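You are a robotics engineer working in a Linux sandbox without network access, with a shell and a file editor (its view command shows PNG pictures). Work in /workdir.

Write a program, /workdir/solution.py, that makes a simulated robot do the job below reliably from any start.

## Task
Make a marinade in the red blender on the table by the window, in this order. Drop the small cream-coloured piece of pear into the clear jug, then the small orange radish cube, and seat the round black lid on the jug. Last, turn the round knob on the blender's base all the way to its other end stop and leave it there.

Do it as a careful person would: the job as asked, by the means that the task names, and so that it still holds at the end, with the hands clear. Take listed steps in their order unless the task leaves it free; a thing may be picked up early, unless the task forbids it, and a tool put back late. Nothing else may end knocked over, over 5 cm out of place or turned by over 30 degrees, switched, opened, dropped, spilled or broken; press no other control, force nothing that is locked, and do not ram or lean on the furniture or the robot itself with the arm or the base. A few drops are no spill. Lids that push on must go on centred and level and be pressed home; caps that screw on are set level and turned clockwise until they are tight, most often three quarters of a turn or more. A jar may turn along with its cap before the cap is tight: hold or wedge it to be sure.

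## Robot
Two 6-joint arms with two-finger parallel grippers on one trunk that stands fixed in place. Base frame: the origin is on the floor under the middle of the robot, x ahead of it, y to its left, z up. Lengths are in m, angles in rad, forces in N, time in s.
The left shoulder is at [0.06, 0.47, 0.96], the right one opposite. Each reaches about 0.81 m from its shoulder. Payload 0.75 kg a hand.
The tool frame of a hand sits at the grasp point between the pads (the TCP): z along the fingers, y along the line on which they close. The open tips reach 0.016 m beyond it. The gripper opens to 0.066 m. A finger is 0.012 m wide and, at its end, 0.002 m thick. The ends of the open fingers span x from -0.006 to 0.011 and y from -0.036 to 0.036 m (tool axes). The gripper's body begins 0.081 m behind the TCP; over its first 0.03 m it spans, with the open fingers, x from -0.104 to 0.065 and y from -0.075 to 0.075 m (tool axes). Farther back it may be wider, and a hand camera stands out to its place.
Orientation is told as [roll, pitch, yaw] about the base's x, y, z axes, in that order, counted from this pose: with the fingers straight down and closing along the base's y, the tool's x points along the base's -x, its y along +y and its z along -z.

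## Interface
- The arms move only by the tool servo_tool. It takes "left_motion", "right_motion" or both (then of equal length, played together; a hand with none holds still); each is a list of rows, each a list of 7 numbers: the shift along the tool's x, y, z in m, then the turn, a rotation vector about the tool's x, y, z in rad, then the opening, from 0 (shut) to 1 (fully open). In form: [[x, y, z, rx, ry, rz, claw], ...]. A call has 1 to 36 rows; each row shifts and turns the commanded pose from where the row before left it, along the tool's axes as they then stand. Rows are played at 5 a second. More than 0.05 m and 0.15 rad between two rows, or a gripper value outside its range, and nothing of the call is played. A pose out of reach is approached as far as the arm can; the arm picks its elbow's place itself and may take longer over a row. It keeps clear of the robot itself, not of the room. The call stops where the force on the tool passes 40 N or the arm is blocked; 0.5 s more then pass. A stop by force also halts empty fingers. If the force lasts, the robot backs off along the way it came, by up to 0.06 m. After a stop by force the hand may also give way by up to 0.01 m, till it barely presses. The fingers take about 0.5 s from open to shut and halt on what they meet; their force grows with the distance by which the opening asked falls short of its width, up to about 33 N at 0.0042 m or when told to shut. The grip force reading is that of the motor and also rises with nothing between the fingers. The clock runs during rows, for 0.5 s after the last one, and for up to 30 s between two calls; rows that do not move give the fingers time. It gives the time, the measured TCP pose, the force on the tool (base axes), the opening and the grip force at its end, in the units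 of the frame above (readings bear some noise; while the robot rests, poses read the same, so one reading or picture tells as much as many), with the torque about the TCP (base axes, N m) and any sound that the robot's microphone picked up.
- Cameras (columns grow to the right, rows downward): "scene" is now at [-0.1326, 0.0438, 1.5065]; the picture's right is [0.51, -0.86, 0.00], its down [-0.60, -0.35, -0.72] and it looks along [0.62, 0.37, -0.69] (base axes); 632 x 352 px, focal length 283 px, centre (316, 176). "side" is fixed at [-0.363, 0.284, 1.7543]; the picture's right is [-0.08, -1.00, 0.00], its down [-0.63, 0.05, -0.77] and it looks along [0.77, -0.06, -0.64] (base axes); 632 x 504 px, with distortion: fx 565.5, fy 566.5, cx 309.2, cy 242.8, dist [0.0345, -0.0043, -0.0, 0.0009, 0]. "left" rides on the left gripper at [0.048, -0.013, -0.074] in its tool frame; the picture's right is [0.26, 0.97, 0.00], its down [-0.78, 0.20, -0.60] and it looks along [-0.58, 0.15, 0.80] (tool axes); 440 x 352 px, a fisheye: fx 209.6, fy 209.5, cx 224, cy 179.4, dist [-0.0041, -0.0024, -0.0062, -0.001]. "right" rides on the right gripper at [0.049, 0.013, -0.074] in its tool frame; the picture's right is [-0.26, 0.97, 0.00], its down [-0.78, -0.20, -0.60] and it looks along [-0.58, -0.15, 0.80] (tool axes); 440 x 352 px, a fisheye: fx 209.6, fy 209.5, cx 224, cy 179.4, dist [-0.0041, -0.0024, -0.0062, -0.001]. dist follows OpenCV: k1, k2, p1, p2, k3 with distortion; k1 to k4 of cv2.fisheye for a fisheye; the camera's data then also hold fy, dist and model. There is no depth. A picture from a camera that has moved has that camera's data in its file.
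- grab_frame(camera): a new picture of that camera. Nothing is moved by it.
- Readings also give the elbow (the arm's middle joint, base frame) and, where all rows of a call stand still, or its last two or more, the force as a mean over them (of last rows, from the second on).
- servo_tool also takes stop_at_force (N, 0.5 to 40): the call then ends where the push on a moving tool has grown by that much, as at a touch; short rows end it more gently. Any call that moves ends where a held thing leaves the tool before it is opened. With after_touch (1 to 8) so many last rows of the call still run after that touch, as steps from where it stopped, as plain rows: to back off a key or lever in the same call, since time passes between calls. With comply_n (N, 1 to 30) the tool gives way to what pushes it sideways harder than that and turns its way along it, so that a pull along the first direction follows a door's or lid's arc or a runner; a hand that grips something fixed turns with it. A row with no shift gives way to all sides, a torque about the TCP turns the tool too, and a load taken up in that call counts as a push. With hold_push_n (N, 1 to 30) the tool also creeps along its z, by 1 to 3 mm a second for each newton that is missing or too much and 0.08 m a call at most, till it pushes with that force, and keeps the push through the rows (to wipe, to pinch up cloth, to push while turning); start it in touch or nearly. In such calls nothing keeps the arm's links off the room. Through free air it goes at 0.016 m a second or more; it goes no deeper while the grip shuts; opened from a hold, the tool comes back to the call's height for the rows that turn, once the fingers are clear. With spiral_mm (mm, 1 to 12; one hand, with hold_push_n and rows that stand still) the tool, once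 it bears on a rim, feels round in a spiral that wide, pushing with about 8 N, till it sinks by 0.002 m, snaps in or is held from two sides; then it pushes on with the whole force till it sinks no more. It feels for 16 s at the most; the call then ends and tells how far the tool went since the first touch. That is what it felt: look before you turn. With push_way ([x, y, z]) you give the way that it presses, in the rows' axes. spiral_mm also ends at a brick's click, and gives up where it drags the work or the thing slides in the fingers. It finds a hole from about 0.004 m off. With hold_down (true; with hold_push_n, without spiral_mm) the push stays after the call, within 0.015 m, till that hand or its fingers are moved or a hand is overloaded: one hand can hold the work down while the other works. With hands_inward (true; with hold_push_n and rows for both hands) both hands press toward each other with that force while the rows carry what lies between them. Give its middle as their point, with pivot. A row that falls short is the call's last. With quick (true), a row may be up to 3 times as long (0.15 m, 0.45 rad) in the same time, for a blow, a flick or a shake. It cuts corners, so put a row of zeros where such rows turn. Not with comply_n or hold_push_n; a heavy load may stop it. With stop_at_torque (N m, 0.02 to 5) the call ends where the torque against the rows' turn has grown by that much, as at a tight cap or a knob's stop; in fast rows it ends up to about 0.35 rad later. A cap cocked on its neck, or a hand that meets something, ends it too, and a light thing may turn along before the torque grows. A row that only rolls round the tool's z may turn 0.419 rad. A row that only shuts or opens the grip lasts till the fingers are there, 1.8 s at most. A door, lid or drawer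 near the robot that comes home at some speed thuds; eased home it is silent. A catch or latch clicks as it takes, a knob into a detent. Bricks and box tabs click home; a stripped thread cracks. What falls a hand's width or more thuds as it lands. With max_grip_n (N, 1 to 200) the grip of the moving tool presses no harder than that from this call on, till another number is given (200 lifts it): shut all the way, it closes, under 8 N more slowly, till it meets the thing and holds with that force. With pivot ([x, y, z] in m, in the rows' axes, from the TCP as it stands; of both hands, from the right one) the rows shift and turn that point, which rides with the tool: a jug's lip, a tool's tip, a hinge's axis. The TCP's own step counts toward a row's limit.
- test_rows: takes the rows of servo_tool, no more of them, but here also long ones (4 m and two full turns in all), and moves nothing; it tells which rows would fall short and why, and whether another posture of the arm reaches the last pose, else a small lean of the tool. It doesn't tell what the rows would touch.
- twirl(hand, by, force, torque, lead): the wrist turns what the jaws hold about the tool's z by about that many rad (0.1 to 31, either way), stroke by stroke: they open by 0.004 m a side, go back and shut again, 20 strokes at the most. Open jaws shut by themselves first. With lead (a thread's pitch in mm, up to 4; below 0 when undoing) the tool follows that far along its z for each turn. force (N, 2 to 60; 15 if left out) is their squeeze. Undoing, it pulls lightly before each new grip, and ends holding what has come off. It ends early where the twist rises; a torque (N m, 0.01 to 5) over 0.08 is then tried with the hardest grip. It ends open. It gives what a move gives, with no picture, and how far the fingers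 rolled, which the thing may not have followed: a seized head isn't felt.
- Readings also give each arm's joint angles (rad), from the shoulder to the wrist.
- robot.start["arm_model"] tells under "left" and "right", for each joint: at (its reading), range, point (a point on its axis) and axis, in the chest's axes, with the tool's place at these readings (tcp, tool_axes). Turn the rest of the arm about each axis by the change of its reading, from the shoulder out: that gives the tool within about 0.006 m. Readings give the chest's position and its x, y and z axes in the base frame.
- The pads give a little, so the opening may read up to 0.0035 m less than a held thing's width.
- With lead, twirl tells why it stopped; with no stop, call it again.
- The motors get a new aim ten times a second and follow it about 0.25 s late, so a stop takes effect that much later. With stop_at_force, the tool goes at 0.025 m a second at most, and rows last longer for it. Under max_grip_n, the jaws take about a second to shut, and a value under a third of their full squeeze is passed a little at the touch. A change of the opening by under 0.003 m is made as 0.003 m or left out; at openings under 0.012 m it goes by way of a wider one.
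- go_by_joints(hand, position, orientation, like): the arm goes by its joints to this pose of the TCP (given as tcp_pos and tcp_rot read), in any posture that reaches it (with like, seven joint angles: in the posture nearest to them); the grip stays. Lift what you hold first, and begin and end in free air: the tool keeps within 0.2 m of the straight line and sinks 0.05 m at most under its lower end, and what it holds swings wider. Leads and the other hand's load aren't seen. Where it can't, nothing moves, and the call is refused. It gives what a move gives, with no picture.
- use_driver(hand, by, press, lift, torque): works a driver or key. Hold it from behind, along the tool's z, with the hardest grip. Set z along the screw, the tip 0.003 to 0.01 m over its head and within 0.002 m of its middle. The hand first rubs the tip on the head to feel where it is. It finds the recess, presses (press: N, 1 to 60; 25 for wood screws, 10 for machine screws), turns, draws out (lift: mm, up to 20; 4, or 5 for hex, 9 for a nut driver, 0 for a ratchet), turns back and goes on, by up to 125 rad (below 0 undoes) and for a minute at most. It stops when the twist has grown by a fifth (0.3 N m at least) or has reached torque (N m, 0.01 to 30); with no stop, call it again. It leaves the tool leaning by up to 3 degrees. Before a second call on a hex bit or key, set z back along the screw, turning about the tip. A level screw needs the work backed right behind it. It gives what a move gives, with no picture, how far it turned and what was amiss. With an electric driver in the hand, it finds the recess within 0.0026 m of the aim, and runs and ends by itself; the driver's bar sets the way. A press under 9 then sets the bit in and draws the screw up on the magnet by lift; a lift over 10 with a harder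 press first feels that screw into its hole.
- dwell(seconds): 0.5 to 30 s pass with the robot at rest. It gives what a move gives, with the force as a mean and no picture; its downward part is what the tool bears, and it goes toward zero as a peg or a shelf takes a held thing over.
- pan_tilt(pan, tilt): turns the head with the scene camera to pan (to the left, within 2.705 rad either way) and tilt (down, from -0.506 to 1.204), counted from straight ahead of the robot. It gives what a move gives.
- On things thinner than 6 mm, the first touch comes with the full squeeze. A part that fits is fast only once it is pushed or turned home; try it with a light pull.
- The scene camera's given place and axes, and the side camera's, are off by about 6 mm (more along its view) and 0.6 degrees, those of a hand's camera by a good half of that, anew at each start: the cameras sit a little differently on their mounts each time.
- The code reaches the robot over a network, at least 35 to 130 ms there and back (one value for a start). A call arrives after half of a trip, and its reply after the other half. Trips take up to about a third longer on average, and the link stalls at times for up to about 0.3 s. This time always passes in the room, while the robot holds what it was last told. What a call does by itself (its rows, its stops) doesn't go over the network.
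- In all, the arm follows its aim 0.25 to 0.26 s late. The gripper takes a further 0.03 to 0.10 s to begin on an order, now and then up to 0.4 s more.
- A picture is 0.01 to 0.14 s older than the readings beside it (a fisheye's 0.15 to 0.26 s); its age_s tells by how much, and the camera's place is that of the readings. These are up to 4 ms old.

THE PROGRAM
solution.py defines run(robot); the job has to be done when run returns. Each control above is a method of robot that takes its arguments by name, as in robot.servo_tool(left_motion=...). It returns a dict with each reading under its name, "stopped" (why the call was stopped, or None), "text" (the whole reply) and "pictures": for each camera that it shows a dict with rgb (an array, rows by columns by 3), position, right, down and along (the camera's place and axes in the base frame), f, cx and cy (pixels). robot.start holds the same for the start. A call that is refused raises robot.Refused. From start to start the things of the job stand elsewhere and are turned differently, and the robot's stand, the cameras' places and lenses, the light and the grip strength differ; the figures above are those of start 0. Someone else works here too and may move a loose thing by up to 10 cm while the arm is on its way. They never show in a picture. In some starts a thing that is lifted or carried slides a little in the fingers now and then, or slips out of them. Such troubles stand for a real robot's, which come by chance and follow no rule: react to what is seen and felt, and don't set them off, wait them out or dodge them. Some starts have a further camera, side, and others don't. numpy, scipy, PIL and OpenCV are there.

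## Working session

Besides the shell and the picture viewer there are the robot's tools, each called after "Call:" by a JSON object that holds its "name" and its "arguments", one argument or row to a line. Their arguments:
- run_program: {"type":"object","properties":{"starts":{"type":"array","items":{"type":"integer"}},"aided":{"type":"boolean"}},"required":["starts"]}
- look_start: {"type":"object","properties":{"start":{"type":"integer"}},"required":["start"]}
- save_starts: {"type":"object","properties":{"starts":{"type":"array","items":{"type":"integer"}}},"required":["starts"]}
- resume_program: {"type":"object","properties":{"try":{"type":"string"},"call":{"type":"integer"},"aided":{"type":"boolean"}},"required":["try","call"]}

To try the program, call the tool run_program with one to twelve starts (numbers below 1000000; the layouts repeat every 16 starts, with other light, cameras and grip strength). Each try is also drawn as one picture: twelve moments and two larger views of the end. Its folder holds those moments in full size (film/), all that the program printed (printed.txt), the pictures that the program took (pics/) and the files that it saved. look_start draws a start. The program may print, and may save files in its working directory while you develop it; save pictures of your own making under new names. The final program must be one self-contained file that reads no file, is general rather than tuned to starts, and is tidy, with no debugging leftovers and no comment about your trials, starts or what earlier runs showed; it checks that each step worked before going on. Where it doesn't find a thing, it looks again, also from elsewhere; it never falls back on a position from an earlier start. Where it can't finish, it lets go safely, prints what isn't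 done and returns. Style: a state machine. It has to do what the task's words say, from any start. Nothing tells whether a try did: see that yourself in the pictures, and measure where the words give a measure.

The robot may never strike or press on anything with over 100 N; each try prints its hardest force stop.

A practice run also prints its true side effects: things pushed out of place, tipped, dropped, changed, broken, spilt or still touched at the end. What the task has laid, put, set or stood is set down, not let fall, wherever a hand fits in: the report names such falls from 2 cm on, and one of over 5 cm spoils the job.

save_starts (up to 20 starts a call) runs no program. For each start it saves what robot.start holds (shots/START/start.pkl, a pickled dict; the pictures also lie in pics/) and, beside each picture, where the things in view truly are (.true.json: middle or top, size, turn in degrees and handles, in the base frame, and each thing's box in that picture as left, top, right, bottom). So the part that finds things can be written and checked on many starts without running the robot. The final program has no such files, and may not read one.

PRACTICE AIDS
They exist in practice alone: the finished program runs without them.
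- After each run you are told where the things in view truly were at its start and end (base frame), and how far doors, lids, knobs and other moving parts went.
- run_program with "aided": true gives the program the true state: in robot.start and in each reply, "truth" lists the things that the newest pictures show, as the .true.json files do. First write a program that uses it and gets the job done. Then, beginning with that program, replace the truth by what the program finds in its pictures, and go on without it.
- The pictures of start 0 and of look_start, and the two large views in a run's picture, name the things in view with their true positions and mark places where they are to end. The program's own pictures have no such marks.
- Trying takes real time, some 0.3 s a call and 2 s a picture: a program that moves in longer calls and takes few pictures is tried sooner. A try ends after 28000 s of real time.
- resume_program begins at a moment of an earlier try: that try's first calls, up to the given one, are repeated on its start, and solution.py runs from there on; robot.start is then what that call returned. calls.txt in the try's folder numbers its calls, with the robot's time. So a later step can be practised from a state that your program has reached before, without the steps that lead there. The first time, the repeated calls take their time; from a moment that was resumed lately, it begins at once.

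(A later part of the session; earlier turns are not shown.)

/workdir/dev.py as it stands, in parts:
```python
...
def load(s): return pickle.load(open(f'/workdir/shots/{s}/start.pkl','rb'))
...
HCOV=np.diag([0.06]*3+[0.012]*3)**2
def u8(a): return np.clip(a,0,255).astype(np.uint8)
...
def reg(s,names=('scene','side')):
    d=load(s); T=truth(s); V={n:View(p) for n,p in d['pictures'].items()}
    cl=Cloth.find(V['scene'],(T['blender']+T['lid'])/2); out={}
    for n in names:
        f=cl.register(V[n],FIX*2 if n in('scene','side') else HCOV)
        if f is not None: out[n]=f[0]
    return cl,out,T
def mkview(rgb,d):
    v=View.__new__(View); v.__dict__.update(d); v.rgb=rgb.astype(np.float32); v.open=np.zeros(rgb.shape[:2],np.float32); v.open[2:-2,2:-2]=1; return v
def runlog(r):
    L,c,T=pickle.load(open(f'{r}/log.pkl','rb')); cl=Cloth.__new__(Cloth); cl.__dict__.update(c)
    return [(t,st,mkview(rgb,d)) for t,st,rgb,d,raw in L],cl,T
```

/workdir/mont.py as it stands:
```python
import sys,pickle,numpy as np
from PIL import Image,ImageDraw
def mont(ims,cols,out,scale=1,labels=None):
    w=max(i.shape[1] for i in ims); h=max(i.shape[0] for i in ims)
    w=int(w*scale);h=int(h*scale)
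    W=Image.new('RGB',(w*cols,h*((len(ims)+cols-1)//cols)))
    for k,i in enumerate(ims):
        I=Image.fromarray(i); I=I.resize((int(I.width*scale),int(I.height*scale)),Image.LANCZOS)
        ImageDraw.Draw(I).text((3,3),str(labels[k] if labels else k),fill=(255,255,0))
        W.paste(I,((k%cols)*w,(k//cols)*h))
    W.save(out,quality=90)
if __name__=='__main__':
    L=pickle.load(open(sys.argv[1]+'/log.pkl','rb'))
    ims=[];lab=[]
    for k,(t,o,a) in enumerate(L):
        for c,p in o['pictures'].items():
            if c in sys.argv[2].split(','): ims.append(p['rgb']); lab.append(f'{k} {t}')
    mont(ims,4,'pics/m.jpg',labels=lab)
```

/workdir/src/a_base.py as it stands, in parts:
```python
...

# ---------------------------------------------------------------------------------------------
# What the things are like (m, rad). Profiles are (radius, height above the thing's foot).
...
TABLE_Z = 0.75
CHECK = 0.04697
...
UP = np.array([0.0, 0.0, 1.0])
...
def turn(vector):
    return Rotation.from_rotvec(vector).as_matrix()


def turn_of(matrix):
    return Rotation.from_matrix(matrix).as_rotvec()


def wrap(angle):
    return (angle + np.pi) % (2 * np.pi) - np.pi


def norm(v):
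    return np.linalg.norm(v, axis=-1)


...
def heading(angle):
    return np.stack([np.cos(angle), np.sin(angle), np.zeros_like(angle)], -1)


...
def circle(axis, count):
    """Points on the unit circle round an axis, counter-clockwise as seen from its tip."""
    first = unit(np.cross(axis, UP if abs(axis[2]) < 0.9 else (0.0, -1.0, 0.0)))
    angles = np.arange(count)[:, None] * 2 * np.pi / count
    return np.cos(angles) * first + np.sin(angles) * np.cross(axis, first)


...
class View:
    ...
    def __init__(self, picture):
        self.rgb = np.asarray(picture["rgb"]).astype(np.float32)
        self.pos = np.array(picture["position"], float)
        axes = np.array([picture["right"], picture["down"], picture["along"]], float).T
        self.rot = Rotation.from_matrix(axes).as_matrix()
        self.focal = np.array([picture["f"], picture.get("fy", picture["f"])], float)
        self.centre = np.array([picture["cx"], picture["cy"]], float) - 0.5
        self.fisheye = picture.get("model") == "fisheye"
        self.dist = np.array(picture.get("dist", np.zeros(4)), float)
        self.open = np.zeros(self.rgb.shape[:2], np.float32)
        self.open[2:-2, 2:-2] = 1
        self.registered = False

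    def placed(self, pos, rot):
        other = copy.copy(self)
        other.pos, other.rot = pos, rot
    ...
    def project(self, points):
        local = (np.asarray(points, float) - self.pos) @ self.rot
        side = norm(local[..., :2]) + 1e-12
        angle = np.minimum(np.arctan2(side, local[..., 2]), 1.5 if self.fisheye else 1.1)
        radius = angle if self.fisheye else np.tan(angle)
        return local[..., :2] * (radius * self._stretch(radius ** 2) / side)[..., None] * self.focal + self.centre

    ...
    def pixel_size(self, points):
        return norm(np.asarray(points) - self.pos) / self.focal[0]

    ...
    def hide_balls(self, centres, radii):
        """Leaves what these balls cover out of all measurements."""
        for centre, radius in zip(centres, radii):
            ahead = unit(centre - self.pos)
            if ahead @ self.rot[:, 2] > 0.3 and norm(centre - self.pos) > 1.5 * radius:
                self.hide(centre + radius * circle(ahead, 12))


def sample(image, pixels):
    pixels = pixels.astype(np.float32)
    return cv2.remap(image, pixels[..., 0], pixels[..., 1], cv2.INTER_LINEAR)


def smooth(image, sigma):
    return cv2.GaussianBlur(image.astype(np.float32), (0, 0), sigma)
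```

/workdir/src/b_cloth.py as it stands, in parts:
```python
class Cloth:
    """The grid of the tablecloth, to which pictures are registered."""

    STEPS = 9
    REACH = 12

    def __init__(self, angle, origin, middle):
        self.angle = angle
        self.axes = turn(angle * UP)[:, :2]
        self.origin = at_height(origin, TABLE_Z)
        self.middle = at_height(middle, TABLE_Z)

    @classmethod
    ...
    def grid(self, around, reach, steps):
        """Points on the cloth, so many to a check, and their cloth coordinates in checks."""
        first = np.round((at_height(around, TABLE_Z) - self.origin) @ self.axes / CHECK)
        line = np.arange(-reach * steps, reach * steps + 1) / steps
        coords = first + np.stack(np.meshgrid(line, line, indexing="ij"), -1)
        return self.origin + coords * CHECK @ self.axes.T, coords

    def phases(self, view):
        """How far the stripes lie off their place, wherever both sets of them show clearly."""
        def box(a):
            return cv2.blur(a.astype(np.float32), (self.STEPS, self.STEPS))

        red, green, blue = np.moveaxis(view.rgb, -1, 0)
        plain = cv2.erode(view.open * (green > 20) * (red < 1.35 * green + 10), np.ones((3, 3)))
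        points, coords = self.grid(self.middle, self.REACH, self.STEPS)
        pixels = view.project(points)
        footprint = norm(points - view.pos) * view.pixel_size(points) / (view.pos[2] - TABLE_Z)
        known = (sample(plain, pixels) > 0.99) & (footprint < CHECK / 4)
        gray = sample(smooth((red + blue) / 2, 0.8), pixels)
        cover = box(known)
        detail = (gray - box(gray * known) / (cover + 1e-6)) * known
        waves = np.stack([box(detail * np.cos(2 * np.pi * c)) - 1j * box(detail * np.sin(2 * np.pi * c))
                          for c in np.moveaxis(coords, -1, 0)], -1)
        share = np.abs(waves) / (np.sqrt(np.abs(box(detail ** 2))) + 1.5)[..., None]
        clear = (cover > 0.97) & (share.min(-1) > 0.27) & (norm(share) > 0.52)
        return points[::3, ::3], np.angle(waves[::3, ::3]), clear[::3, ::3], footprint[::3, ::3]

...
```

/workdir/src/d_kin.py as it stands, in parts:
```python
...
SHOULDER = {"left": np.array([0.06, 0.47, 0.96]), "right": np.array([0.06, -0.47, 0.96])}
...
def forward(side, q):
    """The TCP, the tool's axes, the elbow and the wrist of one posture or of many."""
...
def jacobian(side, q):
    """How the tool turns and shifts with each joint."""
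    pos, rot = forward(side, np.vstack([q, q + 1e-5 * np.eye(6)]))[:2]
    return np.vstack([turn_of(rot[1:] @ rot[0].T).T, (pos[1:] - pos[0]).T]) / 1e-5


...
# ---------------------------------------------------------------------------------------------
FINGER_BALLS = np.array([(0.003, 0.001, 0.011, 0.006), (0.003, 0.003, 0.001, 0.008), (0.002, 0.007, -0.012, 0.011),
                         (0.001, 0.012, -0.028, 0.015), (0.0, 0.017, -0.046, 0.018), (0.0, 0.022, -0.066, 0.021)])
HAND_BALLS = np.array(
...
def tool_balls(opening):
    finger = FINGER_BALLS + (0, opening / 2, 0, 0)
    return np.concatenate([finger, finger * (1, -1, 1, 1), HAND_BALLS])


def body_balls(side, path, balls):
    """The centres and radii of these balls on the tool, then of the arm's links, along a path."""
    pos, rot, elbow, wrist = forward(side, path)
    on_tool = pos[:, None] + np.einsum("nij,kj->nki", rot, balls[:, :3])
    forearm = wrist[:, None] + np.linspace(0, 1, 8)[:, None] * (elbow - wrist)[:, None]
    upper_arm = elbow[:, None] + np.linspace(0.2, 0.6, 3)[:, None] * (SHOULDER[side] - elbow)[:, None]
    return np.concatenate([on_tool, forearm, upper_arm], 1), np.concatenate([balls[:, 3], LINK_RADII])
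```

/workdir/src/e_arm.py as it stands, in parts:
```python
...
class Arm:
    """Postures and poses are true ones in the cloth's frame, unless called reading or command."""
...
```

```bash
cd /workdir && python3 - <<'EOF'
s=open('src/b_cloth.py').read()
i=s.index('    def phases(self, view):'); j=s.index('# ------',i)
new='''    def flattened(self, view, steps):
        """The cloth as seen from above: points, coordinates, brightness, where it shows, and a pixel's size."""
        red, green, blue = np.moveaxis(view.rgb, -1, 0)
        plain = cv2.erode(view.open * (green > 20) * (red < 1.35 * green + 10), np.ones((3, 3)))
        points, coords = self.grid(self.middle, self.REACH, steps)
        pixels = view.project(points)
        footprint = norm(points - view.pos) * view.pixel_size(points) / (view.pos[2] - TABLE_Z)
        known = (sample(plain, pixels) > 0.99) & (footprint < CHECK / 4)
        return points, coords, sample(smooth((red + blue) / 2, 0.8), pixels), known, footprint

    def phases(self, view):
        """How far the stripes lie off their place, wherever both sets of them show clearly."""
        def box(a):
            return cv2.blur(a.astype(np.float32), (9, 9))

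        points, coords, gray, known, footprint = self.flattened(view, 9)
        cover = box(known)
        detail = (gray - box(gray * known) / (cover + 1e-6)) * known
        waves = np.stack([box(detail * np.cos(2 * np.pi * c)) - 1j * box(detail * np.sin(2 * np.pi * c))
                          for c in np.moveaxis(coords, -1, 0)], -1)
        share = np.abs(waves) / (np.sqrt(np.abs(box(detail ** 2))) + 1.5)[..., None]
        clear = (cover > 0.97) & (share.min(-1) > 0.27) & (norm(share) > 0.52)
        return points[::3, ::3], np.angle(waves[::3, ::3]), clear[::3, ::3], footprint[::3, ::3]

    def slopes(self, view, points):
        """How the stripes seem to move at these points as the camera turns and shifts."""
        reach = points - view.pos
        shift = self.axes.T - (reach @ self.axes / reach[..., 2:])[..., None] * UP
        return np.concatenate([np.cross(reach[..., None, :], shift), shift], -1)

    def stripe_spacing(self, view):
        """Differences between neighbours, which give the turn with no doubt about whole checks."""
        points, phase, clear, footprint = self.phases(view)
        slope = self.slopes(view, points)
        parts = [((slope[a] - slope[b])[clear[a] & clear[b]].reshape(-1, 6),
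                  wrap(phase[a] - phase[b])[clear[a] & clear[b]].ravel() * CHECK / (2 * np.pi),
                  np.hypot(0.0007, 0.4 * footprint[a][clear[a] & clear[b]]).repeat(2))
                 for a, b in ((np.s_[2:], np.s_[:-2]), (np.s_[:, 2:], np.s_[:, :-2]))]
        return [np.concatenate(part) for part in zip(*parts)] + [np.zeros(6)]

    def stripe_places(self, view):
        points, phase, clear, footprint = self.phases(view)
        noise = np.hypot(0.0007, 0.4 * footprint[clear])
        common = np.angle((np.exp(1j * phase[clear]) / noise[:, None]).sum(0))
        offset = (wrap(phase[clear] - common) + common) * CHECK / (2 * np.pi)
        return (self.slopes(view, points[clear]).reshape(-1, 6), offset.ravel(), noise.repeat(2),
                np.append(np.zeros(3), self.axes @ common * CHECK / (2 * np.pi)))

    def stripe_edges(self, view):
        """Where the edge of a stripe lies within each half check."""
        half, strip = 10, 5
        points, _, gray, known, footprint = self.flattened(view, 2 * half)
        parts = []
        for axis in (0, 1):
            spots, level, shown, size = (np.swapaxes(a, 0, axis) for a in (points, gray, known, footprint))
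            shape = (len(level) // half, half, len(level) // strip, strip)
            fall = -np.diff(level[:, :-1], axis=0).reshape(shape).mean(-1) * (-1) ** np.arange(shape[0])[:, None, None]
            steep = np.maximum(fall, 1e-3) ** 3
            offset = -np.einsum("ijk,j->ik", steep, np.arange(half) - half / 2 + 0.5) / steep.sum(1) * CHECK / (2 * half)
            drop = fall.sum(1)
            good = shown[:-1, :-1].reshape(shape).all((1, 3)) & (drop > 6) & (drop > 0.8 * np.abs(fall).sum(1))
            good &= cv2.blur(good.astype(np.float32), (5, 3)) > 0.6
            middles = np.s_[half // 2::half, strip // 2::strip]
            parts.append((self.slopes(view, spots[middles][good])[:, axis], offset[good],
                          np.hypot(0.0005, 0.3 * size[middles][good]) * np.hypot(1, 15 / drop[good])))
        return [np.concatenate(part) for part in zip(*parts)] + [np.zeros(6)]

    def register(self, view, covariance):
        """The view as the cloth places it, the correction (turn, shift) and its covariance, or None."""
        prior = np.linalg.inv(covariance)
        change, placed = np.zeros(6), view
        rough = [self.stripe_spacing] * 3 + [self.stripe_places] * 2
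        for measure in rough * int(covariance[:3, :3].trace() > 0.025 ** 2) + [self.stripe_edges] * 3:
            slope, offset, noise, step = measure(placed)
            if len(offset) < 40:
                return None
            for _ in range(6):
                misfit = np.abs(offset - slope @ step) / noise
                weight = (1 + (misfit / max(1.5, 2.5 * np.median(misfit))) ** 2) ** -2 / noise ** 2 / 9
                firmness = (slope.T * weight) @ slope + prior
                step = np.linalg.solve(firmness, (slope.T * weight) @ offset - prior @ change)
            placed = placed.placed(placed.pos + step[3:], turn(step[:3]) @ placed.rot)
            change = np.concatenate([turn_of(placed.rot @ view.rot.T), placed.pos - view.pos])
        self.quality = len(misfit), np.median(misfit), change @ prior @ change
        if np.median(misfit) > 1.5:
            return None
        placed.registered = True
        return placed, change, np.linalg.inv(firmness)


'''
s=s[:i]+new+s[j:]
s=s.replace("    STEPS = 9\n","")
open('src/b_cloth.py','w').write(s)
s=open('src/a_base.py').read()
s=s.replace('''        self.open[2:-2, 2:-2] = 1
''','''        self.open[2:-2, 2:-2] = 1
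        if self.fisheye:
            rows, columns = np.indices(self.open.shape)
            self.open *= np.hypot(columns - self.centre[0], rows - self.centre[1]) < 1.02 * self.focal[0]
''')
open('src/a_base.py','w').write(s)
s=open('dev.py').read()
s=s.replace("v.open[2:-2,2:-2]=1; return v","v.open[2:-2,2:-2]=1\n    if v.fisheye: r,c=np.indices(v.open.shape); v.open*=np.hypot(c-v.centre[0],r-v.centre[1])<1.02*v.focal[0]\n    return v")
open('dev.py','w').write(s)
EOF
cat > t_reg.py <<'EOF'
from dev import *
for r in ['runs/008_start13','runs/008_start14','runs/008_start3','runs/008_start4']:
    L0=pickle.load(open(r+'/log.pkl','rb'))[0]
    L,cl,T=runlog(r); print(r)
    for (t,st,v),l in zip(L,L0):
        if abs(st['errors'][:6]).max()>0: raw=v.placed(*l[4]); C=np.diag([0.012]*3+[0.006]*3)**2
        else: raw=v.placed(*l[4]); C=HCOV
        raw.hide_balls(*[x[0] if x.ndim==3 else x for x in (lambda c,r:(c[:,:12],r[:12]))(*body_balls(st['side'],(st['reading']+st['errors'][:6]+st['errors'][6:12]*st['slack'])[None],tool_balls(st['width'])))][:1][0:1].__iter__().__next__()[None]+st['errors'][12:15],tool_balls(0.066)[:12,3])
        t0=time.time(); cl.quality=None; f=cl.register(raw,C); t0=time.time()-t0
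        print('  %-18s'%t,st['side'][0],int(v.registered),'was',np.degrees(turn_of(v.rot@raw.rot.T)).round(1),((v.pos-raw.pos)*1000).round(1),'now',*((np.degrees(f[1][:3]).round(1),(f[1][3:]*1000).round(1),(np.sqrt(np.diag(f[2]))*1000).round(1)) if f else [None]),np.round(cl.quality or 0,1),'%.1f'%t0)
EOF
python3 t_reg.py
```

```text
runs/008_start13
  pear piece high    l 1 was [ 4.  -0.5 -3.2] [ 6.5  6.  -9.7] now [ 4.7 -0.1 -3.2] [ 8.1  4.7 -4.7] [13.   8.9  7.2  3.3  3.3  5. ] [118.    0.4   3.5] 0.2
  pear piece near    l 0 was [0. 0. 0.] [0. 0. 0.] now None 0 0.0
  radish cube high   l 1 was [ 0.3  0.8 -1.1] [-1.4  6.9  6.6] now [ 0.6  0.2 -1. ] [-3.8  4.9  3.6] [8.6 8.  4.1 2.2 2.5 2.4] [129.    0.9   4.5] 0.1
  radish cube near   l 1 was [-0.2  0.6  0. ] [5.1 2.  1.7] now None 0 0.0
  drop               l 1 was [0.4 0.1 0.7] [ 2.5  1.2 -0.5] now [0.4 0.3 0.6] [4.2 2.  0.3] [3.3 3.4 2.2 1.4 2.1 1.5] [727.    0.3   1.9] 0.1
  observer           r 1 was [-1.  -0.2  4.6] [ 7.4 -5.8  4.5] now [-1.  -0.2  4.6] [ 7.5 -5.8  4.4] [1.4 2.2 1.1 1.2 0.7 1.3] [1095.     0.4    2.6] 0.2
  lid high           l 1 was [-0.7  0.8 -0.1] [ 1.7 -5.5 -2.5] now [-0.8  1.  -0.1] [ 2.4 -5.1 -2.1] [1.6 1.5 1.1 0.5 0.6 0.4] [576.    0.5   4.5] 0.1
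  lid near           l 1 was [0.5 0.2 0.7] [ 1.2  1.9 -0.2] now [0.5 0.2 0.6] [ 2.2  2.4 -0.5] [2.3 3.1 5.6 1.8 2.1 1.5] [278.    0.3   1.7] 0.1
  dial 0.10          l 1 was [ 0.1 -0.4  0.4] [ 2.5 -0.5  1.8] now [ 0.1 -0.3  0.4] [ 2.4 -0.8  1.9] [1.3 2.7 2.1 0.8 0.8 0.7] [266.    0.5   0.9] 0.1
  dial 0.05          l 1 was [ 0.   0.1 -0.1] [ 0.1  0.2 -0.4] now [ 0.1  0.1 -0.1] [-0.  -0.1 -0.6] [3.7 5.3 5.3 1.9 2.4 1.5] [106.    0.3   0.1] 0.1
runs/008_start14
  pear piece high    l 1 was [-0.3 -2.2 -2.4] [ 2.4 -7.9  4.4] now [-0.1 -2.2 -2.4] [ 2.1 -9.1  4.4] [9.  8.8 3.8 2.5 3.6 1.6] [161.    0.4   1.6] 0.2
  pear piece near    l 0 was [0. 0. 0.] [0. 0. 0.] now None 0 0.0
  radish cube high   l 0 was [0. 0. 0.] [0. 0. 0.] now [0.2 0.2 0.3] [ 0.5  1.8 -3.3] [9.1 8.8 7.  3.1 2.8 3.3] [77.   0.3  0.9] 0.1
  radish cube near   l 1 was [ 0.5  0.2 -0.3] [ 0.3  2.4 -0.4] now [0.8 0.2 0. ] [-0.1  1.1 -0.7] [6.2 3.  5.5 0.9 1.6 0.6] [113.    0.7   1.3] 0.1
  drop               l 0 was [0. 0. 0.] [0. 0. 0.] now [-0.2 -0.2  0.5] [ 13.9   0.5 -10.6] [5.  6.5 5.2 4.7 3.8 4. ] [169.    1.1   9.1] 0.1
  observer           r 1 was [-1.5  0.8 -0.3] [12.5 -5.  -7.4] now [-1.5  0.8 -0.3] [12.7 -5.2 -7.6] [1.6 1.6 1.1 0.9 0.9 1. ] [1170.     0.4    1.9] 0.2
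  lid high           l 1 was [0.9 0.8 0.8] [ 3.4 -3.5 -2. ] now [0.9 0.7 0.9] [ 3.5 -3.6 -2.3] [1.5 2.6 1.5 0.7 0.5 0.7] [466.    0.4   5.3] 0.1
  lid near           l 1 was [-0.2  0.3 -0.1] [-1.5  0.5 -4.5] now [-0.2  0.2 -0.1] [-1.   0.  -5.4] [1.5 1.8 3.9 0.8 1.5 0.7] [441.    0.2   1. ] 0.1
  dial 0.10          l 1 was [-0.2 -0.3 -0.1] [-0.5 -1.7  3.4] now [-0.2 -0.3 -0.1] [-0.7 -1.6  3.4] [1.1 2.3 1.6 0.7 0.7 0.5] [437.    0.3   0.6] 0.1
  dial 0.05          l 1 was [ 0.2  0.2 -0.1] [-0.6  0.3 -1.7] now None 0 0.0
runs/008_start3
  pear piece high    l 1 was [-0.9 -0.5  0.4] [-2.3 10.5  4.9] now [-0.7 -0.5  0.6] [-3.1  9.   5.3] [12.   8.1  8.1  3.6  3.9  4.2] [138.    0.4   0.9] 0.2
  pear piece near    l 0 was [0. 0. 0.] [0. 0. 0.] now None 0 0.0
  radish cube high   r 1 was [ 1.   4.7 -4.9] [-7.3  1.2  9. ] now [ 1.3  5.6 -4.9] [-3.1 -0.2  8.7] [ 5.6 12.1  4.9  3.7  1.8  1.5] [126.    0.4   5.3] 0.2
  radish cube near   r 0 was [0. 0. 0.] [0. 0. 0.] now [-0.  -0.3 -0.3] [ 5.2 -0.8 -3.7] [8.1 7.9 5.9 1.4 1.2 2.3] [66.   0.8  1.6] 0.1
  drop               r 1 was [-0.3  0.2 -0.5] [ 6.1 -3.6 -4.9] now [-0.2  0.4 -0.4] [ 8.2 -4.1 -4.5] [3.7 5.2 3.7 2.8 1.9 3.6] [500.    0.3   3.6] 0.1
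  observer           l 1 was [-0.2  0.9 -1.1] [-1.5 -3.  -0.8] now None 0 0.0
  lid high           l 1 was [-0.1 -0.1 -0.3] [ 0.1 -3.   1.1] now [-0.2 -0.  -0.3] [ 0.  -2.4  1.1] [2.1 2.2 1.5 0.6 0.8 0.4] [321.    0.6   0.5] 0.1
  lid near           l 1 was [0.4 0.2 0.2] [-3.2  2.4 -2.1] now [0.3 0.2 0.1] [-3.5  3.3 -2.4] [5.4 5.2 5.6 1.5 2.3 1.8] [159.    0.3   1.1] 0.1
  dial 0.10          l 1 was [-0.4 -0.1 -0.3] [-1.9 -2.3  0.6] now None 0 0.0
  dial 0.05          l 1 was [ 0.   0.2 -0. ] [-0.7  0.2 -1.4] now None 0 0.0
runs/008_start4
  pear piece high    l 1 was [ 1.7 -5.  -3.6] [-11.5  -0.3   1.7] now [ 1.7 -5.2 -3.4] [-13.4  -2.1   0.2] [4.7 4.9 2.4 1.3 1.7 2. ] [290.    0.4   4.8] 0.2
  pear piece near    l 0 was [0. 0. 0.] [0. 0. 0.] now None 0 0.0
  radish cube high   l 1 was [ 0.5  0.7 -0.5] [-3.3 -0.1 -5.7] now None 0 0.0
  radish cube near   l 0 was [0. 0. 0.] [0. 0. 0.] now None 0 0.0
  drop               l 1 was [-0.3 -0.2  0. ] [ 0.6 -1.1  0.5] now [-0.2 -0.2  0. ] [ 0.8 -1.1  1.4] [6.1 6.8 6.1 3.9 4.4 4.3] [135.    0.7   0.3] 0.1
  observer           r 1 was [1.4 0.6 3.4] [-9.9 -3.6 -0.5] now [1.4 0.5 3.4] [-10.3  -3.5  -1.1] [1.5 2.3 1.2 1.2 0.8 1.3] [1061.     0.3    2. ] 0.2
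  lid high           l 1 was [ 0.7 -0.2  0.7] [-4.3  0.7  2.9] now [ 0.7 -0.3  0.7] [-4.7  1.2  2.8] [2.2 1.5 1.1 0.5 0.8 0.5] [494.    0.5   2.9] 0.1
  lid near           l 1 was [ 0.1 -0.3  0.2] [ 0.4  1.  -0.7] now [ 0.1 -0.5  0.3] [ 0.4  0.9 -2.2] [2.1 3.3 5.5 2.  2.2 1.7] [331.    0.2   1. ] 0.1
  dial 0.10          l 0 was [0. 0. 0.] [0. 0. 0.] now [ 0.4 -0.1 -0.2] [-2.4 -2.6 -1.8] [3.4 9.2 3.8 2.3 1.1 1.3] [109.    0.6   0.8] 0.1
  dial 0.05          l 1 was [ 0.1  0.3 -0.3] [-2.8 -1.6 -2.2] now None 0 0.0
```

```bash
cd /workdir && cat >> dev.py <<'EOF'
def hidefing(v,st):
    q=(st['reading']+st['errors'][:6]+st['errors'][6:12]*st['slack'])[None]
    c,r=body_balls(st['side'],q,tool_balls(st['width'])); v.hide_balls(c[0,:12]+st['errors'][12:15],r[:12])
EOF
cat > t_reg2.py <<'EOF'
from dev import *
ims=[];lab=[]
for r,tags in [('runs/008_start13',['pear piece near','radish cube near']),('runs/008_start14',['pear piece near','dial 0.05']),('runs/008_start3',['observer','dial 0.10']),('runs/008_start4',['radish cube high','dial 0.05'])]:
    L0=pickle.load(open(r+'/log.pkl','rb'))[0]
    L,cl,T=runlog(r)
    for (t,st,v),l in zip(L,L0):
        if t not in tags: continue
        raw=v.placed(*l[4]); hidefing(raw,st)
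        P=[]; o=cl.slopes
        cl.slopes=lambda view,p:(P.append(p),o(view,p))[1]
        cl.stripe_edges(raw); cl.slopes=o
        im=u8(raw.rgb*(0.5+0.5*raw.open[...,None]))
        for k,p in enumerate(P):
            for u in raw.project(p): cv2.circle(im,(int(u[0]),int(u[1])),1,[(255,0,0),(0,0,255)][k],-1)
        pts=cl.grid(cl.middle,12,1)[0].reshape(-1,3)
        for u in raw.project(pts): cv2.circle(im,(int(u[0]),int(u[1])),2,(255,0,255),-1)
        ims.append(im); lab.append(r[9:]+t)
mont(ims,4,'pics/m.jpg',labels=lab)
EOF
python3 t_reg2.py
```

```text
(no output)
```

View /workdir/pics/m.jpg

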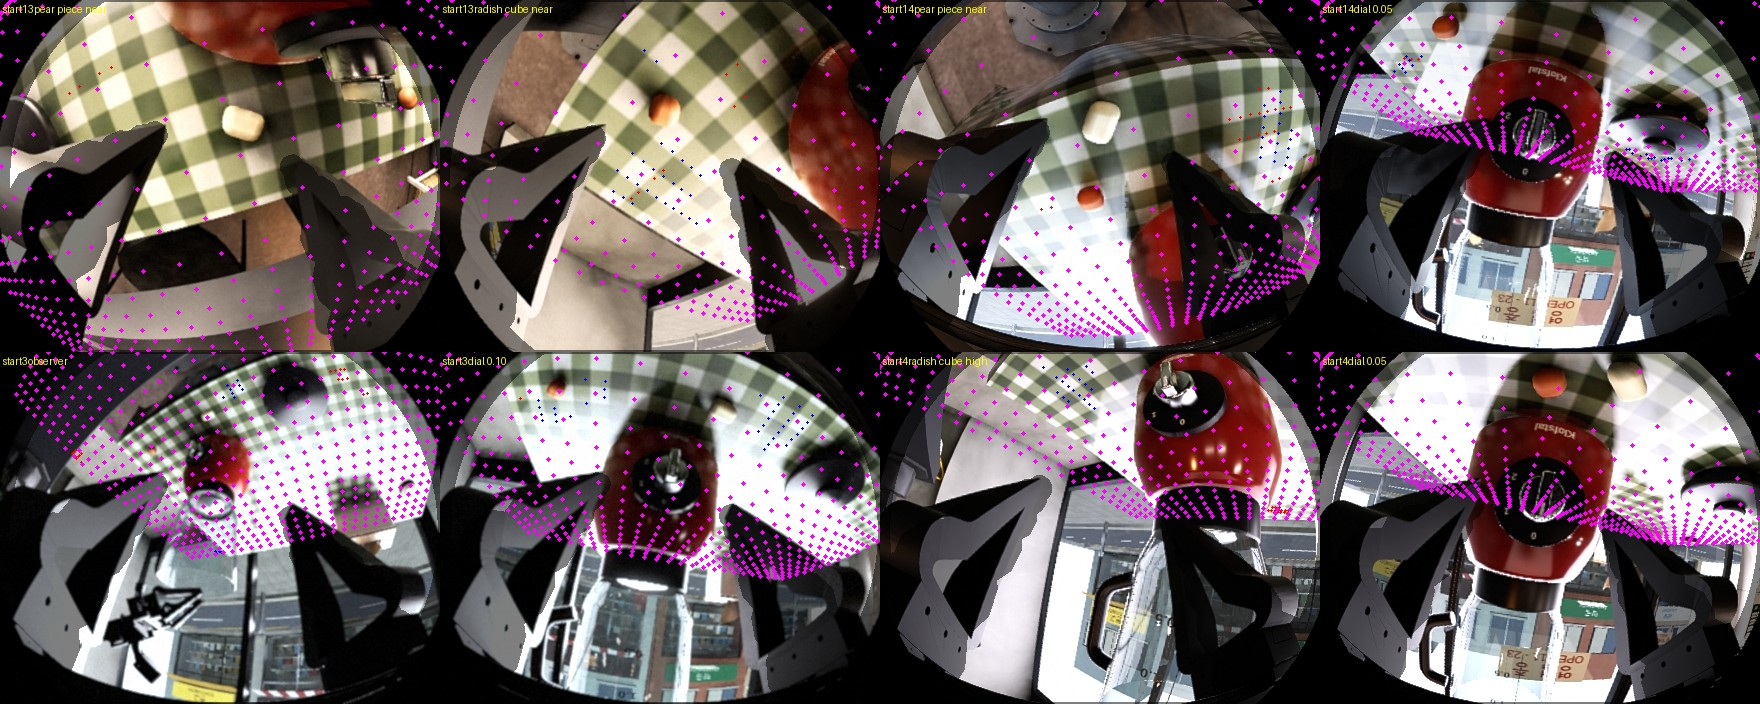

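```bash
cd /workdir && cat > t_reg3.py <<'EOF'
from dev import *
ims=[];lab=[]
for r,tags in [('runs/008_start13',['pear piece high','pear piece near','radish cube near','lid high']),('runs/008_start14',['pear piece high','pear piece near','observer','lid high'])]:
    L0=pickle.load(open(r+'/log.pkl','rb'))[0]
    L,cl,T=runlog(r)
    for (t,st,v),l in zip(L,L0):
        if t not in tags: continue
        P,c=cl.grid(np.array([0.34,0.15,0]),6,40)
        im=u8(sample(v.rgb,v.project(P))).copy()
        im[10::20,::4]=(255,0,255); im[::4,10::20]=(255,0,255)
        ims.append(im[::-1,::-1]); lab.append(r[9:]+t)
mont(ims,4,'pics/m.jpg',labels=lab)
EOF
python3 t_reg3.py
```

```text
(no output)
```

View /workdir/pics/m.jpg

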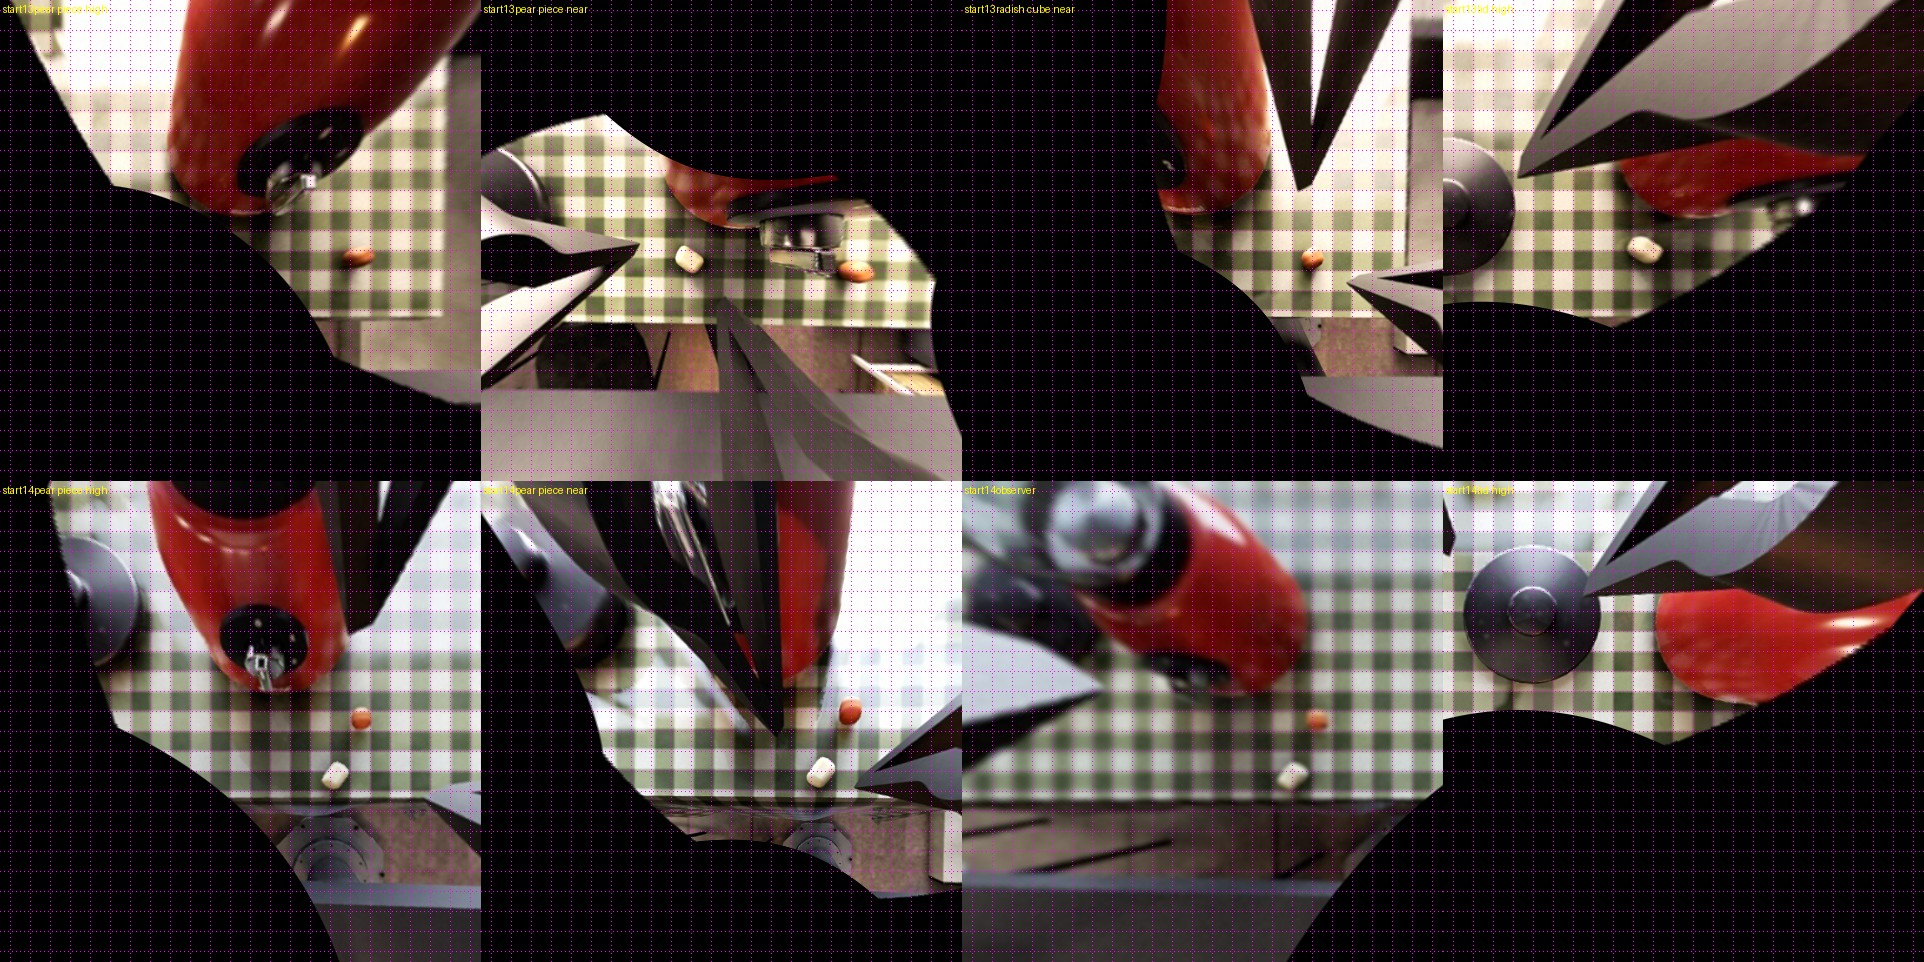

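```bash
cd /workdir && python3 - <<'EOF'
s=open('src/b_cloth.py').read()
s=s.replace('''        rough = [self.stripe_spacing] * 3 + [self.stripe_places] * 2
        for measure in rough * int(covariance[:3, :3].trace() > 0.025 ** 2) + [self.stripe_edges] * 3:
            slope, offset, noise, step = measure(placed)
            if len(offset) < 40:
                return None
''','''        rough = [self.stripe_spacing] * 3 if covariance[:3, :3].trace() > 0.04 ** 2 else []
        for measure in rough + [self.stripe_places] * 2 + [self.stripe_edges] * 4:
            slope, offset, noise, step = measure(placed)
            if len(offset) < 40:
                if rough or measure == self.stripe_edges:
                    return None
                continue
''')
s=s.replace("(drop > 0.8 * np.abs(fall).sum(1))","(drop > 0.6 * np.abs(fall).sum(1))").replace("(5, 3)) > 0.6","(5, 3)) > 0.5")
open('src/b_cloth.py','w').write(s)
s=open('src/d_kin.py').read()
s=s.replace("(0.002, 0.007, -0.012, 0.011),\n                         (0.001, 0.012, -0.028, 0.015), (0.0, 0.017, -0.046, 0.018), (0.0, 0.022, -0.066, 0.021)","(0.003, 0.007, -0.012, 0.012),\n                         (0.003, 0.012, -0.028, 0.016), (0.003, 0.017, -0.046, 0.02), (0.002, 0.022, -0.066, 0.022)")
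open('src/d_kin.py','w').write(s)
EOF
cat > t_reg.py <<'EOF'
from dev import *
OUT=[]
for r in sorted(glob.glob('runs/00[78]_*')):
    L0=pickle.load(open(r+'/log.pkl','rb'))[0]
    L,cl,T=runlog(r); print(r)
    for (t,st,v),l in zip(L,L0):
        raw=v.placed(*l[4]); C=np.diag([0.02]*3+[0.008]*3)**2 if abs(st['errors'][:6]).max()>0 else HCOV
        hidefing(raw,st)
        t0=time.time(); cl.quality=None; f=cl.register(raw,C); t0=time.time()-t0
        if f: OUT.append((r,t,st,f[0].pos,f[0].rot,f[2],C,f[1],cl.quality))
        if not f or not v.registered or norm(f[0].pos-v.pos)>0.005: print('  %-18s'%t,st['side'][0],int(v.registered),'was',np.degrees(turn_of(v.rot@raw.rot.T)).round(1),((v.pos-raw.pos)*1000).round(1),'now',*((np.degrees(f[1][:3]).round(1),(f[1][3:]*1000).round(1),(np.sqrt(np.diag(f[2]))*1000).round(1)) if f else [None]),np.round(cl.quality or 0,1),'%.1f'%t0)
pickle.dump(OUT,open('/tmp/reg.pkl','wb'))
EOF
python3 t_reg.py
```

```text
runs/007_start1
runs/007_start12
runs/007_start15
runs/007_start6
  radish cube near   r 0 was [0. 0. 0.] [0. 0. 0.] now None 0 0.1
runs/008_start10
runs/008_start11
  drop               r 0 was [0. 0. 0.] [0. 0. 0.] now [-0.3  0.5  0.8] [-1.4  2.1 -0.1] [6.6 8.1 7.7 6.8 7.3 6.2] [94.   0.8  0.8] 0.2
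runs/008_start13
  pear piece near    l 0 was [0. 0. 0.] [0. 0. 0.] now [0.4 0.9 0.6] [11.4 13.8 -0.4] [ 5.9 10.6  2.7  1.9  1.1  0.4] [147.    0.8   6. ] 0.2
runs/008_start14
  pear piece near    l 0 was [0. 0. 0.] [0. 0. 0.] now [1.1 0.2 0.7] [ 0.4  1.5 -5. ] [4.1 9.3 4.2 1.4 1.2 1.3] [125.    0.4   1.8] 0.2
  radish cube high   l 0 was [0. 0. 0.] [0. 0. 0.] now [0.3 0.2 0.4] [ 0.3  1.1 -3. ] [9.5 8.3 6.4 2.5 3.  2.9] [165.    0.3   0.4] 0.2
  drop               l 0 was [0. 0. 0.] [0. 0. 0.] now [-0.2  1.3  0.8] [44.9 -3.8 -9.9] [3.9 4.9 4.2 1.9 3.2 3.4] [479.    0.5  35.1] 0.2
runs/008_start16
runs/008_start18
  drop               l 0 was [0. 0. 0.] [0. 0. 0.] now [-1.8  0.1 -0.5] [ 4.2  6.6 -1.9] [ 7.1 10.4  8.6  4.2  4.8  5.5] [157.    1.2   3.6] 0.2
runs/008_start24
  radish cube near   l 0 was [0. 0. 0.] [0. 0. 0.] now [-0.1  0.  -0.2] [-4.9 -1.3 -5. ] [5.  5.7 3.5 1.  1.  0.7] [200.    0.6   0.8] 0.2
runs/008_start3
  pear piece near    l 0 was [0. 0. 0.] [0. 0. 0.] now None 0 0.1
  radish cube near   r 0 was [0. 0. 0.] [0. 0. 0.] now [-0.6 -0.3 -0.4] [ 5.5  0.2 -5.1] [5.9 7.9 4.7 1.4 1.  0.9] [157.    0.8   1.3] 0.2
runs/008_start4
  pear piece near    l 0 was [0. 0. 0.] [0. 0. 0.] now None 0 0.1
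  radish cube high   l 1 was [ 0.5  0.7 -0.5] [-3.3 -0.1 -5.7] now [ 1.5 -0.5  0.1] [-11.   -3.3  -2. ] [4.1 4.4 5.8 1.8 1.2 2.4] [230.    0.7   3.9] 0.2
  radish cube near   l 0 was [0. 0. 0.] [0. 0. 0.] now [-0.3 -0.4  0. ] [-6.  -7.9  0.8] [ 7.1 14.4 16.9  2.   1.5  3.1] [46.   0.4  1.7] 0.2
  dial 0.10          l 0 was [0. 0. 0.] [0. 0. 0.] now [ 0.4 -0.2 -0.3] [-5.1 -2.1 -2.3] [1.8 4.4 2.7 1.2 0.7 0.7] [204.    0.5   0.8] 0.2
runs/008_start5
runs/008_start7
  drop               l 0 was [0. 0. 0.] [0. 0. 0.] now None 0 0.1
runs/008_start9
```

```bash
cd /workdir && cat > t_err.py <<'EOF'
from dev import *
from scipy.optimize import minimize
OUT=[o for o in pickle.load(open('/tmp/reg.pkl','rb')) if o[8][2]<15]
G={}
for o in OUT: G.setdefault((o[0],o[2]['side']),[]).append(o)
def loads(side,q):
    p,R,e,w=forward(side,q); s=SHOULDER[side]; h=heading(q[0]); com=w+0.09*R[:,2]; J=jacobian(side,q)[:3]
    return np.array([0,(com-s)@h*0.6+(e-s)@h*0.4,(com-e)@h,*[np.cross(com-w,-UP)@J[:,k] for k in (3,4,5)]])
def cam(st,x):
    q=st['reading']+x[:6]+x[6:12]*st['slack']+x[21:27]*st['tau']
    p,R=forward(st['side'],q)[:2]
    return p+x[12:15]+R@(st['mount'][0]+x[15:18]),turn(x[27:30])@R@turn(x[18:21])@st['mount'][1]
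def model(st,x,pos,rot):
    p,R=cam(st,x); r=np.r_[turn_of(rot@R.T),pos-p]
    H=np.array([(lambda a:np.r_[turn_of(a[1]@R.T),a[0]-p])(cam(st,x+1e-5*e))/1e-5 for e in np.eye(30)]).T
    return r,H
SP=np.r_[Arm.SPREAD,[0.03]*6,[1e-6]*3]; M=np.r_[Arm.EXPECTED,[0]*9]; SP[6:12]=0.003
LIN=[]
for k,os_ in G.items():
    if len(os_)<5: continue
    for o in os_: o[2]['tau']=loads(o[2]['side'],o[2]['reading'])
    x=M.copy()
    for it in range(3):
        A=np.diag(1/SP**2); b=-A@(x-M); RH=[]
        for o in os_:
            r,H=model(o[2],x,o[3],o[4]); C=o[5]+np.diag([0.002]*3+[0.0005]*3)**2; W=np.linalg.inv(C); A=A+H.T@W@H; b=b+H.T@W@r; RH.append((r+H@x,H,o[5]))
        x=x+np.linalg.solve(A,b)
    LIN.append(RH)
    res=np.array([model(o[2],x,o[3],o[4])[0] for o in os_])
    print(k[0][9:],k[1][0],len(os_),*[(x[a:b]*1000).round(0).astype(int) for a,b in((0,6),(6,12),(12,15),(15,18),(18,21),(21,27))],(np.sqrt((res**2).mean(0))*1000).round(1))
pickle.dump(LIN,open('/tmp/lin.pkl','wb'))
EOF
python3 t_err.py
```

```text
start1 l 9 [  3   2  -4  26 -10  41] [0 0 1 1 1 1] [-5  5  0] [ 0  3 -1] [0 3 0] [ 0  5 -1 -2 -9  0] [1.6 1.9 0.9 0.9 0.5 0.4]
start12 l 8 [ -6  -4   2 -18  26  19] [0 1 0 0 0 1] [14 -5 -1] [-1 -1  3] [ 4 -3  1] [ 0  2  2  3 -9  0] [2.3 1.9 0.9 0.3 0.3 0.2]
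start15 r 9 [  5   1   1   5   7 -16] [1 0 0 1 1 0] [ 9  3 -1] [2 1 0] [1 2 0] [ 0  0 -3  2 -2  0] [0.8 0.7 1.  0.2 0.4 0.3]
start6 l 5 [ 12   1   1 -60  13   7] [-1  0  1  2  2  1] [12  6 -2] [2 0 1] [-5 -1  0] [ 0 -9 -5  0  0  0] [1.5 1.  0.5 0.3 0.4 0.3]
start10 l 9 [ 19  -3  -5 -47   4   1] [0 1 0 0 1 1] [-7  6 -2] [ 4  2 -6] [ 2 -2 -1] [ 0 -9 15  6 16  0] [2.1 2.6 1.5 1.  0.4 0.3]
start11 l 7 [ 14  -7   8 -65  47  44] [0 1 0 0 0 1] [ 9  2 -3] [-2  6  4] [ 6 -1  0] [  0 -14 -30  -9 -13   0] [2.2 1.8 1.6 0.3 0.8 0.4]
start13 l 9 [11 -7  4 -8 74 83] [-1 -1  1  3  3  2] [16  2 -1] [-2 -2  5] [3 1 2] [  0  12  -3 -11   1   0] [6.  9.  4.  2.6 1.4 1. ]
start14 l 8 [-18   4   0  37  -1  11] [0 0 1 0 0 1] [ 8 -7  0] [ 1 -2 -3] [-2 -7  1] [ 0 -7 -4  3  8  0] [1.1 1.3 0.8 0.3 0.4 0.2]
start16 l 9 [  1  -5  -1  -2 -26 -68] [-1  0  1  0  1 -1] [-9  5 -3] [1 6 0] [ 6  2 -3] [  0 -18  13  16  22   0] [3.6 4.  1.9 0.7 1.3 1. ]
start18 l 9 [-12   5  -2  26  36 -56] [0 0 1 1 1 0] [ 3  1 -1] [ 2 -1  0] [ 3 -4 -1] [  0  -1 -17  -3  -9   0] [5.9 1.8 2.3 1.2 3.  0.9]
start24 l 9 [  8  -1   1 -12   8  18] [0 0 1 0 1 1] [5 1 0] [ 7 -1 -4] [-1  3  0] [ 0 -3 -2 -5 -7  0] [1.4 1.4 1.  0.3 0.6 0.5]
start3 l 6 [ 10  -5   6 -21  -6  21] [0 1 2 2 3 2] [-4  5 -1] [ 1  0 -4] [2 2 0] [  0  -4 -20  -1   1   0] [1.  1.1 0.5 0.5 0.5 0.3]
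start4 l 8 [-24   3  -2 106 -22  -4] [ 2  3  1  5  3 -3] [-17  -5   2] [ 6 -1 -1] [-3 -6  0] [  0  16  -6 -20   7   0] [6.9 6.1 5.5 2.2 1.2 2. ]
start5 l 9 [-15   9 -13  33  44  73] [0 1 1 1 1 1] [ 8 -8 -1] [1 2 0] [3 4 1] [ 0 -4 10 -1  7  0] [1.3 0.8 0.9 0.4 0.5 0.3]
start7 l 8 [ 12  -3   5 -42 -42  49] [0 0 1 0 1 1] [-11   7   0] [ 5  5 -1] [5 2 0] [  0 -17  18  13   0   0] [2.7 1.4 1.4 0.4 0.9 0.3]
start9 l 9 [ -2  -3   1 -15 -11 -15] [1 0 0 0 1 0] [-4 -1 -1] [ 5  0 -5] [ 3 -1 -1] [ 0 -5  1  1 17  0] [1.3 1.7 1.  0.7 0.6 0.4]
```

```bash
cd /workdir && cat > t_lag.py <<'EOF'
from dev import *
D=[d for r in sorted(glob.glob('runs/008_*')) for d in [(r,)+x for x in pickle.load(open(r+'/lags.pkl','rb'))]]
def loads(side,q):
    p,R,e,w=forward(side,q); s=SHOULDER[side]; h=heading(q[0]); com=w+0.09*R[:,2]; J=jacobian(side,q)[:3]
    return np.array([0,(com-s)@h*0.6+(e-s)@h*0.4,(com-e)@h,*[np.cross(com-w,-UP)@J[:,k] for k in (3,4,5)]])
for j in range(6):
    for w in (0,1):
        for nm,lo,hi in (('long',0.05,9),('short',0.003,0.05)):
            X=[(loads(d[1],d[3])[j],(d[3][j]-d[4][j])*1000,hash((d[0],d[1])),d[3][4]) for d in D if d[5][j]==w and lo<abs(d[3][j]-d[2][j])<hi and (j not in(3,5) or abs(d[3][4])>0.4)]
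            X=np.array(X); A=np.c_[np.ones(len(X)),X[:,0]]; c=np.linalg.lstsq(A,X[:,1],rcond=None)[0]; r=X[:,1]-A@c
            within=np.concatenate([r[X[:,2]==h]-r[X[:,2]==h].mean() for h in set(X[:,2])])
            print(j,w,nm,len(X),'tau',X[:,0].min().round(2),X[:,0].max().round(2),'fit',c.round(1),'sd',r.std().round(1),'within run',within.std().round(1))
EOF
python3 t_lag.py
```

```text
0 0 long 60 tau 0.0 0.0 fit [3.6 0. ] sd 2.7 within run 1.5
0 0 short 60 tau 0.0 0.0 fit [2.4 0. ] sd 2.4 within run 1.9
0 1 long 42 tau 0.0 0.0 fit [-3.4  0. ] sd 2.4 within run 1.4
0 1 short 71 tau 0.0 0.0 fit [-1.9  0. ] sd 2.5 within run 2.2
1 0 long 25 tau 0.11 0.34 fit [10.  93.6] sd 3.5 within run 1.7
1 0 short 92 tau 0.12 0.47 fit [  7.8 101.8] sd 3.3 within run 2.6
1 1 long 95 tau 0.13 0.47 fit [-7.4 31.7] sd 2.7 within run 2.3
1 1 short 87 tau 0.12 0.47 fit [-6.  29.9] sd 3.0 within run 2.6
2 0 long 53 tau 0.21 0.38 fit [ 4.1 35.3] sd 4.7 within run 3.5
2 0 short 94 tau 0.18 0.38 fit [10.7  1.8] sd 6.3 within run 5.4
2 1 long 68 tau 0.14 0.38 fit [-7.7 17.1] sd 3.6 within run 2.9
2 1 short 82 tau 0.14 0.38 fit [-6.4 18.8] sd 4.7 within run 4.2
3 0 long 17 tau -0.04 0.01 fit [  0.3 -21.2] sd 7.7 within run 1.5
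3 0 short 117 tau -0.05 0.02 fit [ 1.7 63.7] sd 4.1 within run 3.7
3 1 long 41 tau -0.05 0.02 fit [  0.5 238.1] sd 6.5 within run 6.1
3 1 short 106 tau -0.05 0.02 fit [ -1.3 142. ] sd 4.1 within run 3.8
4 0 long 76 tau -0.04 0.08 fit [ 5.3 52.8] sd 4.5 within run 3.8
4 0 short 87 tau -0.04 0.08 fit [ 3.8 12.4] sd 4.9 within run 4.3
4 1 long 49 tau -0.03 0.08 fit [-3.7 55.5] sd 3.0 within run 2.5
4 1 short 102 tau -0.05 0.08 fit [-1.6 14.1] sd 4.1 within run 3.6
5 0 long 52 tau -0.0 0.0 fit [ 4.5000e+00 -2.8579e+12] sd 6.3 within run 5.6
5 0 short 101 tau -0.0 0.0 fit [ 2.200e+00 -6.266e+12] sd 4.7 within run 4.0
5 1 long 26 tau -0.0 0.0 fit [-3.3000e+00  3.8806e+13] sd 6.1 within run 3.1
5 1 short 113 tau -0.0 0.0 fit [-1.8000e+00 -2.8039e+12] sd 4.4 within run 4.0
```

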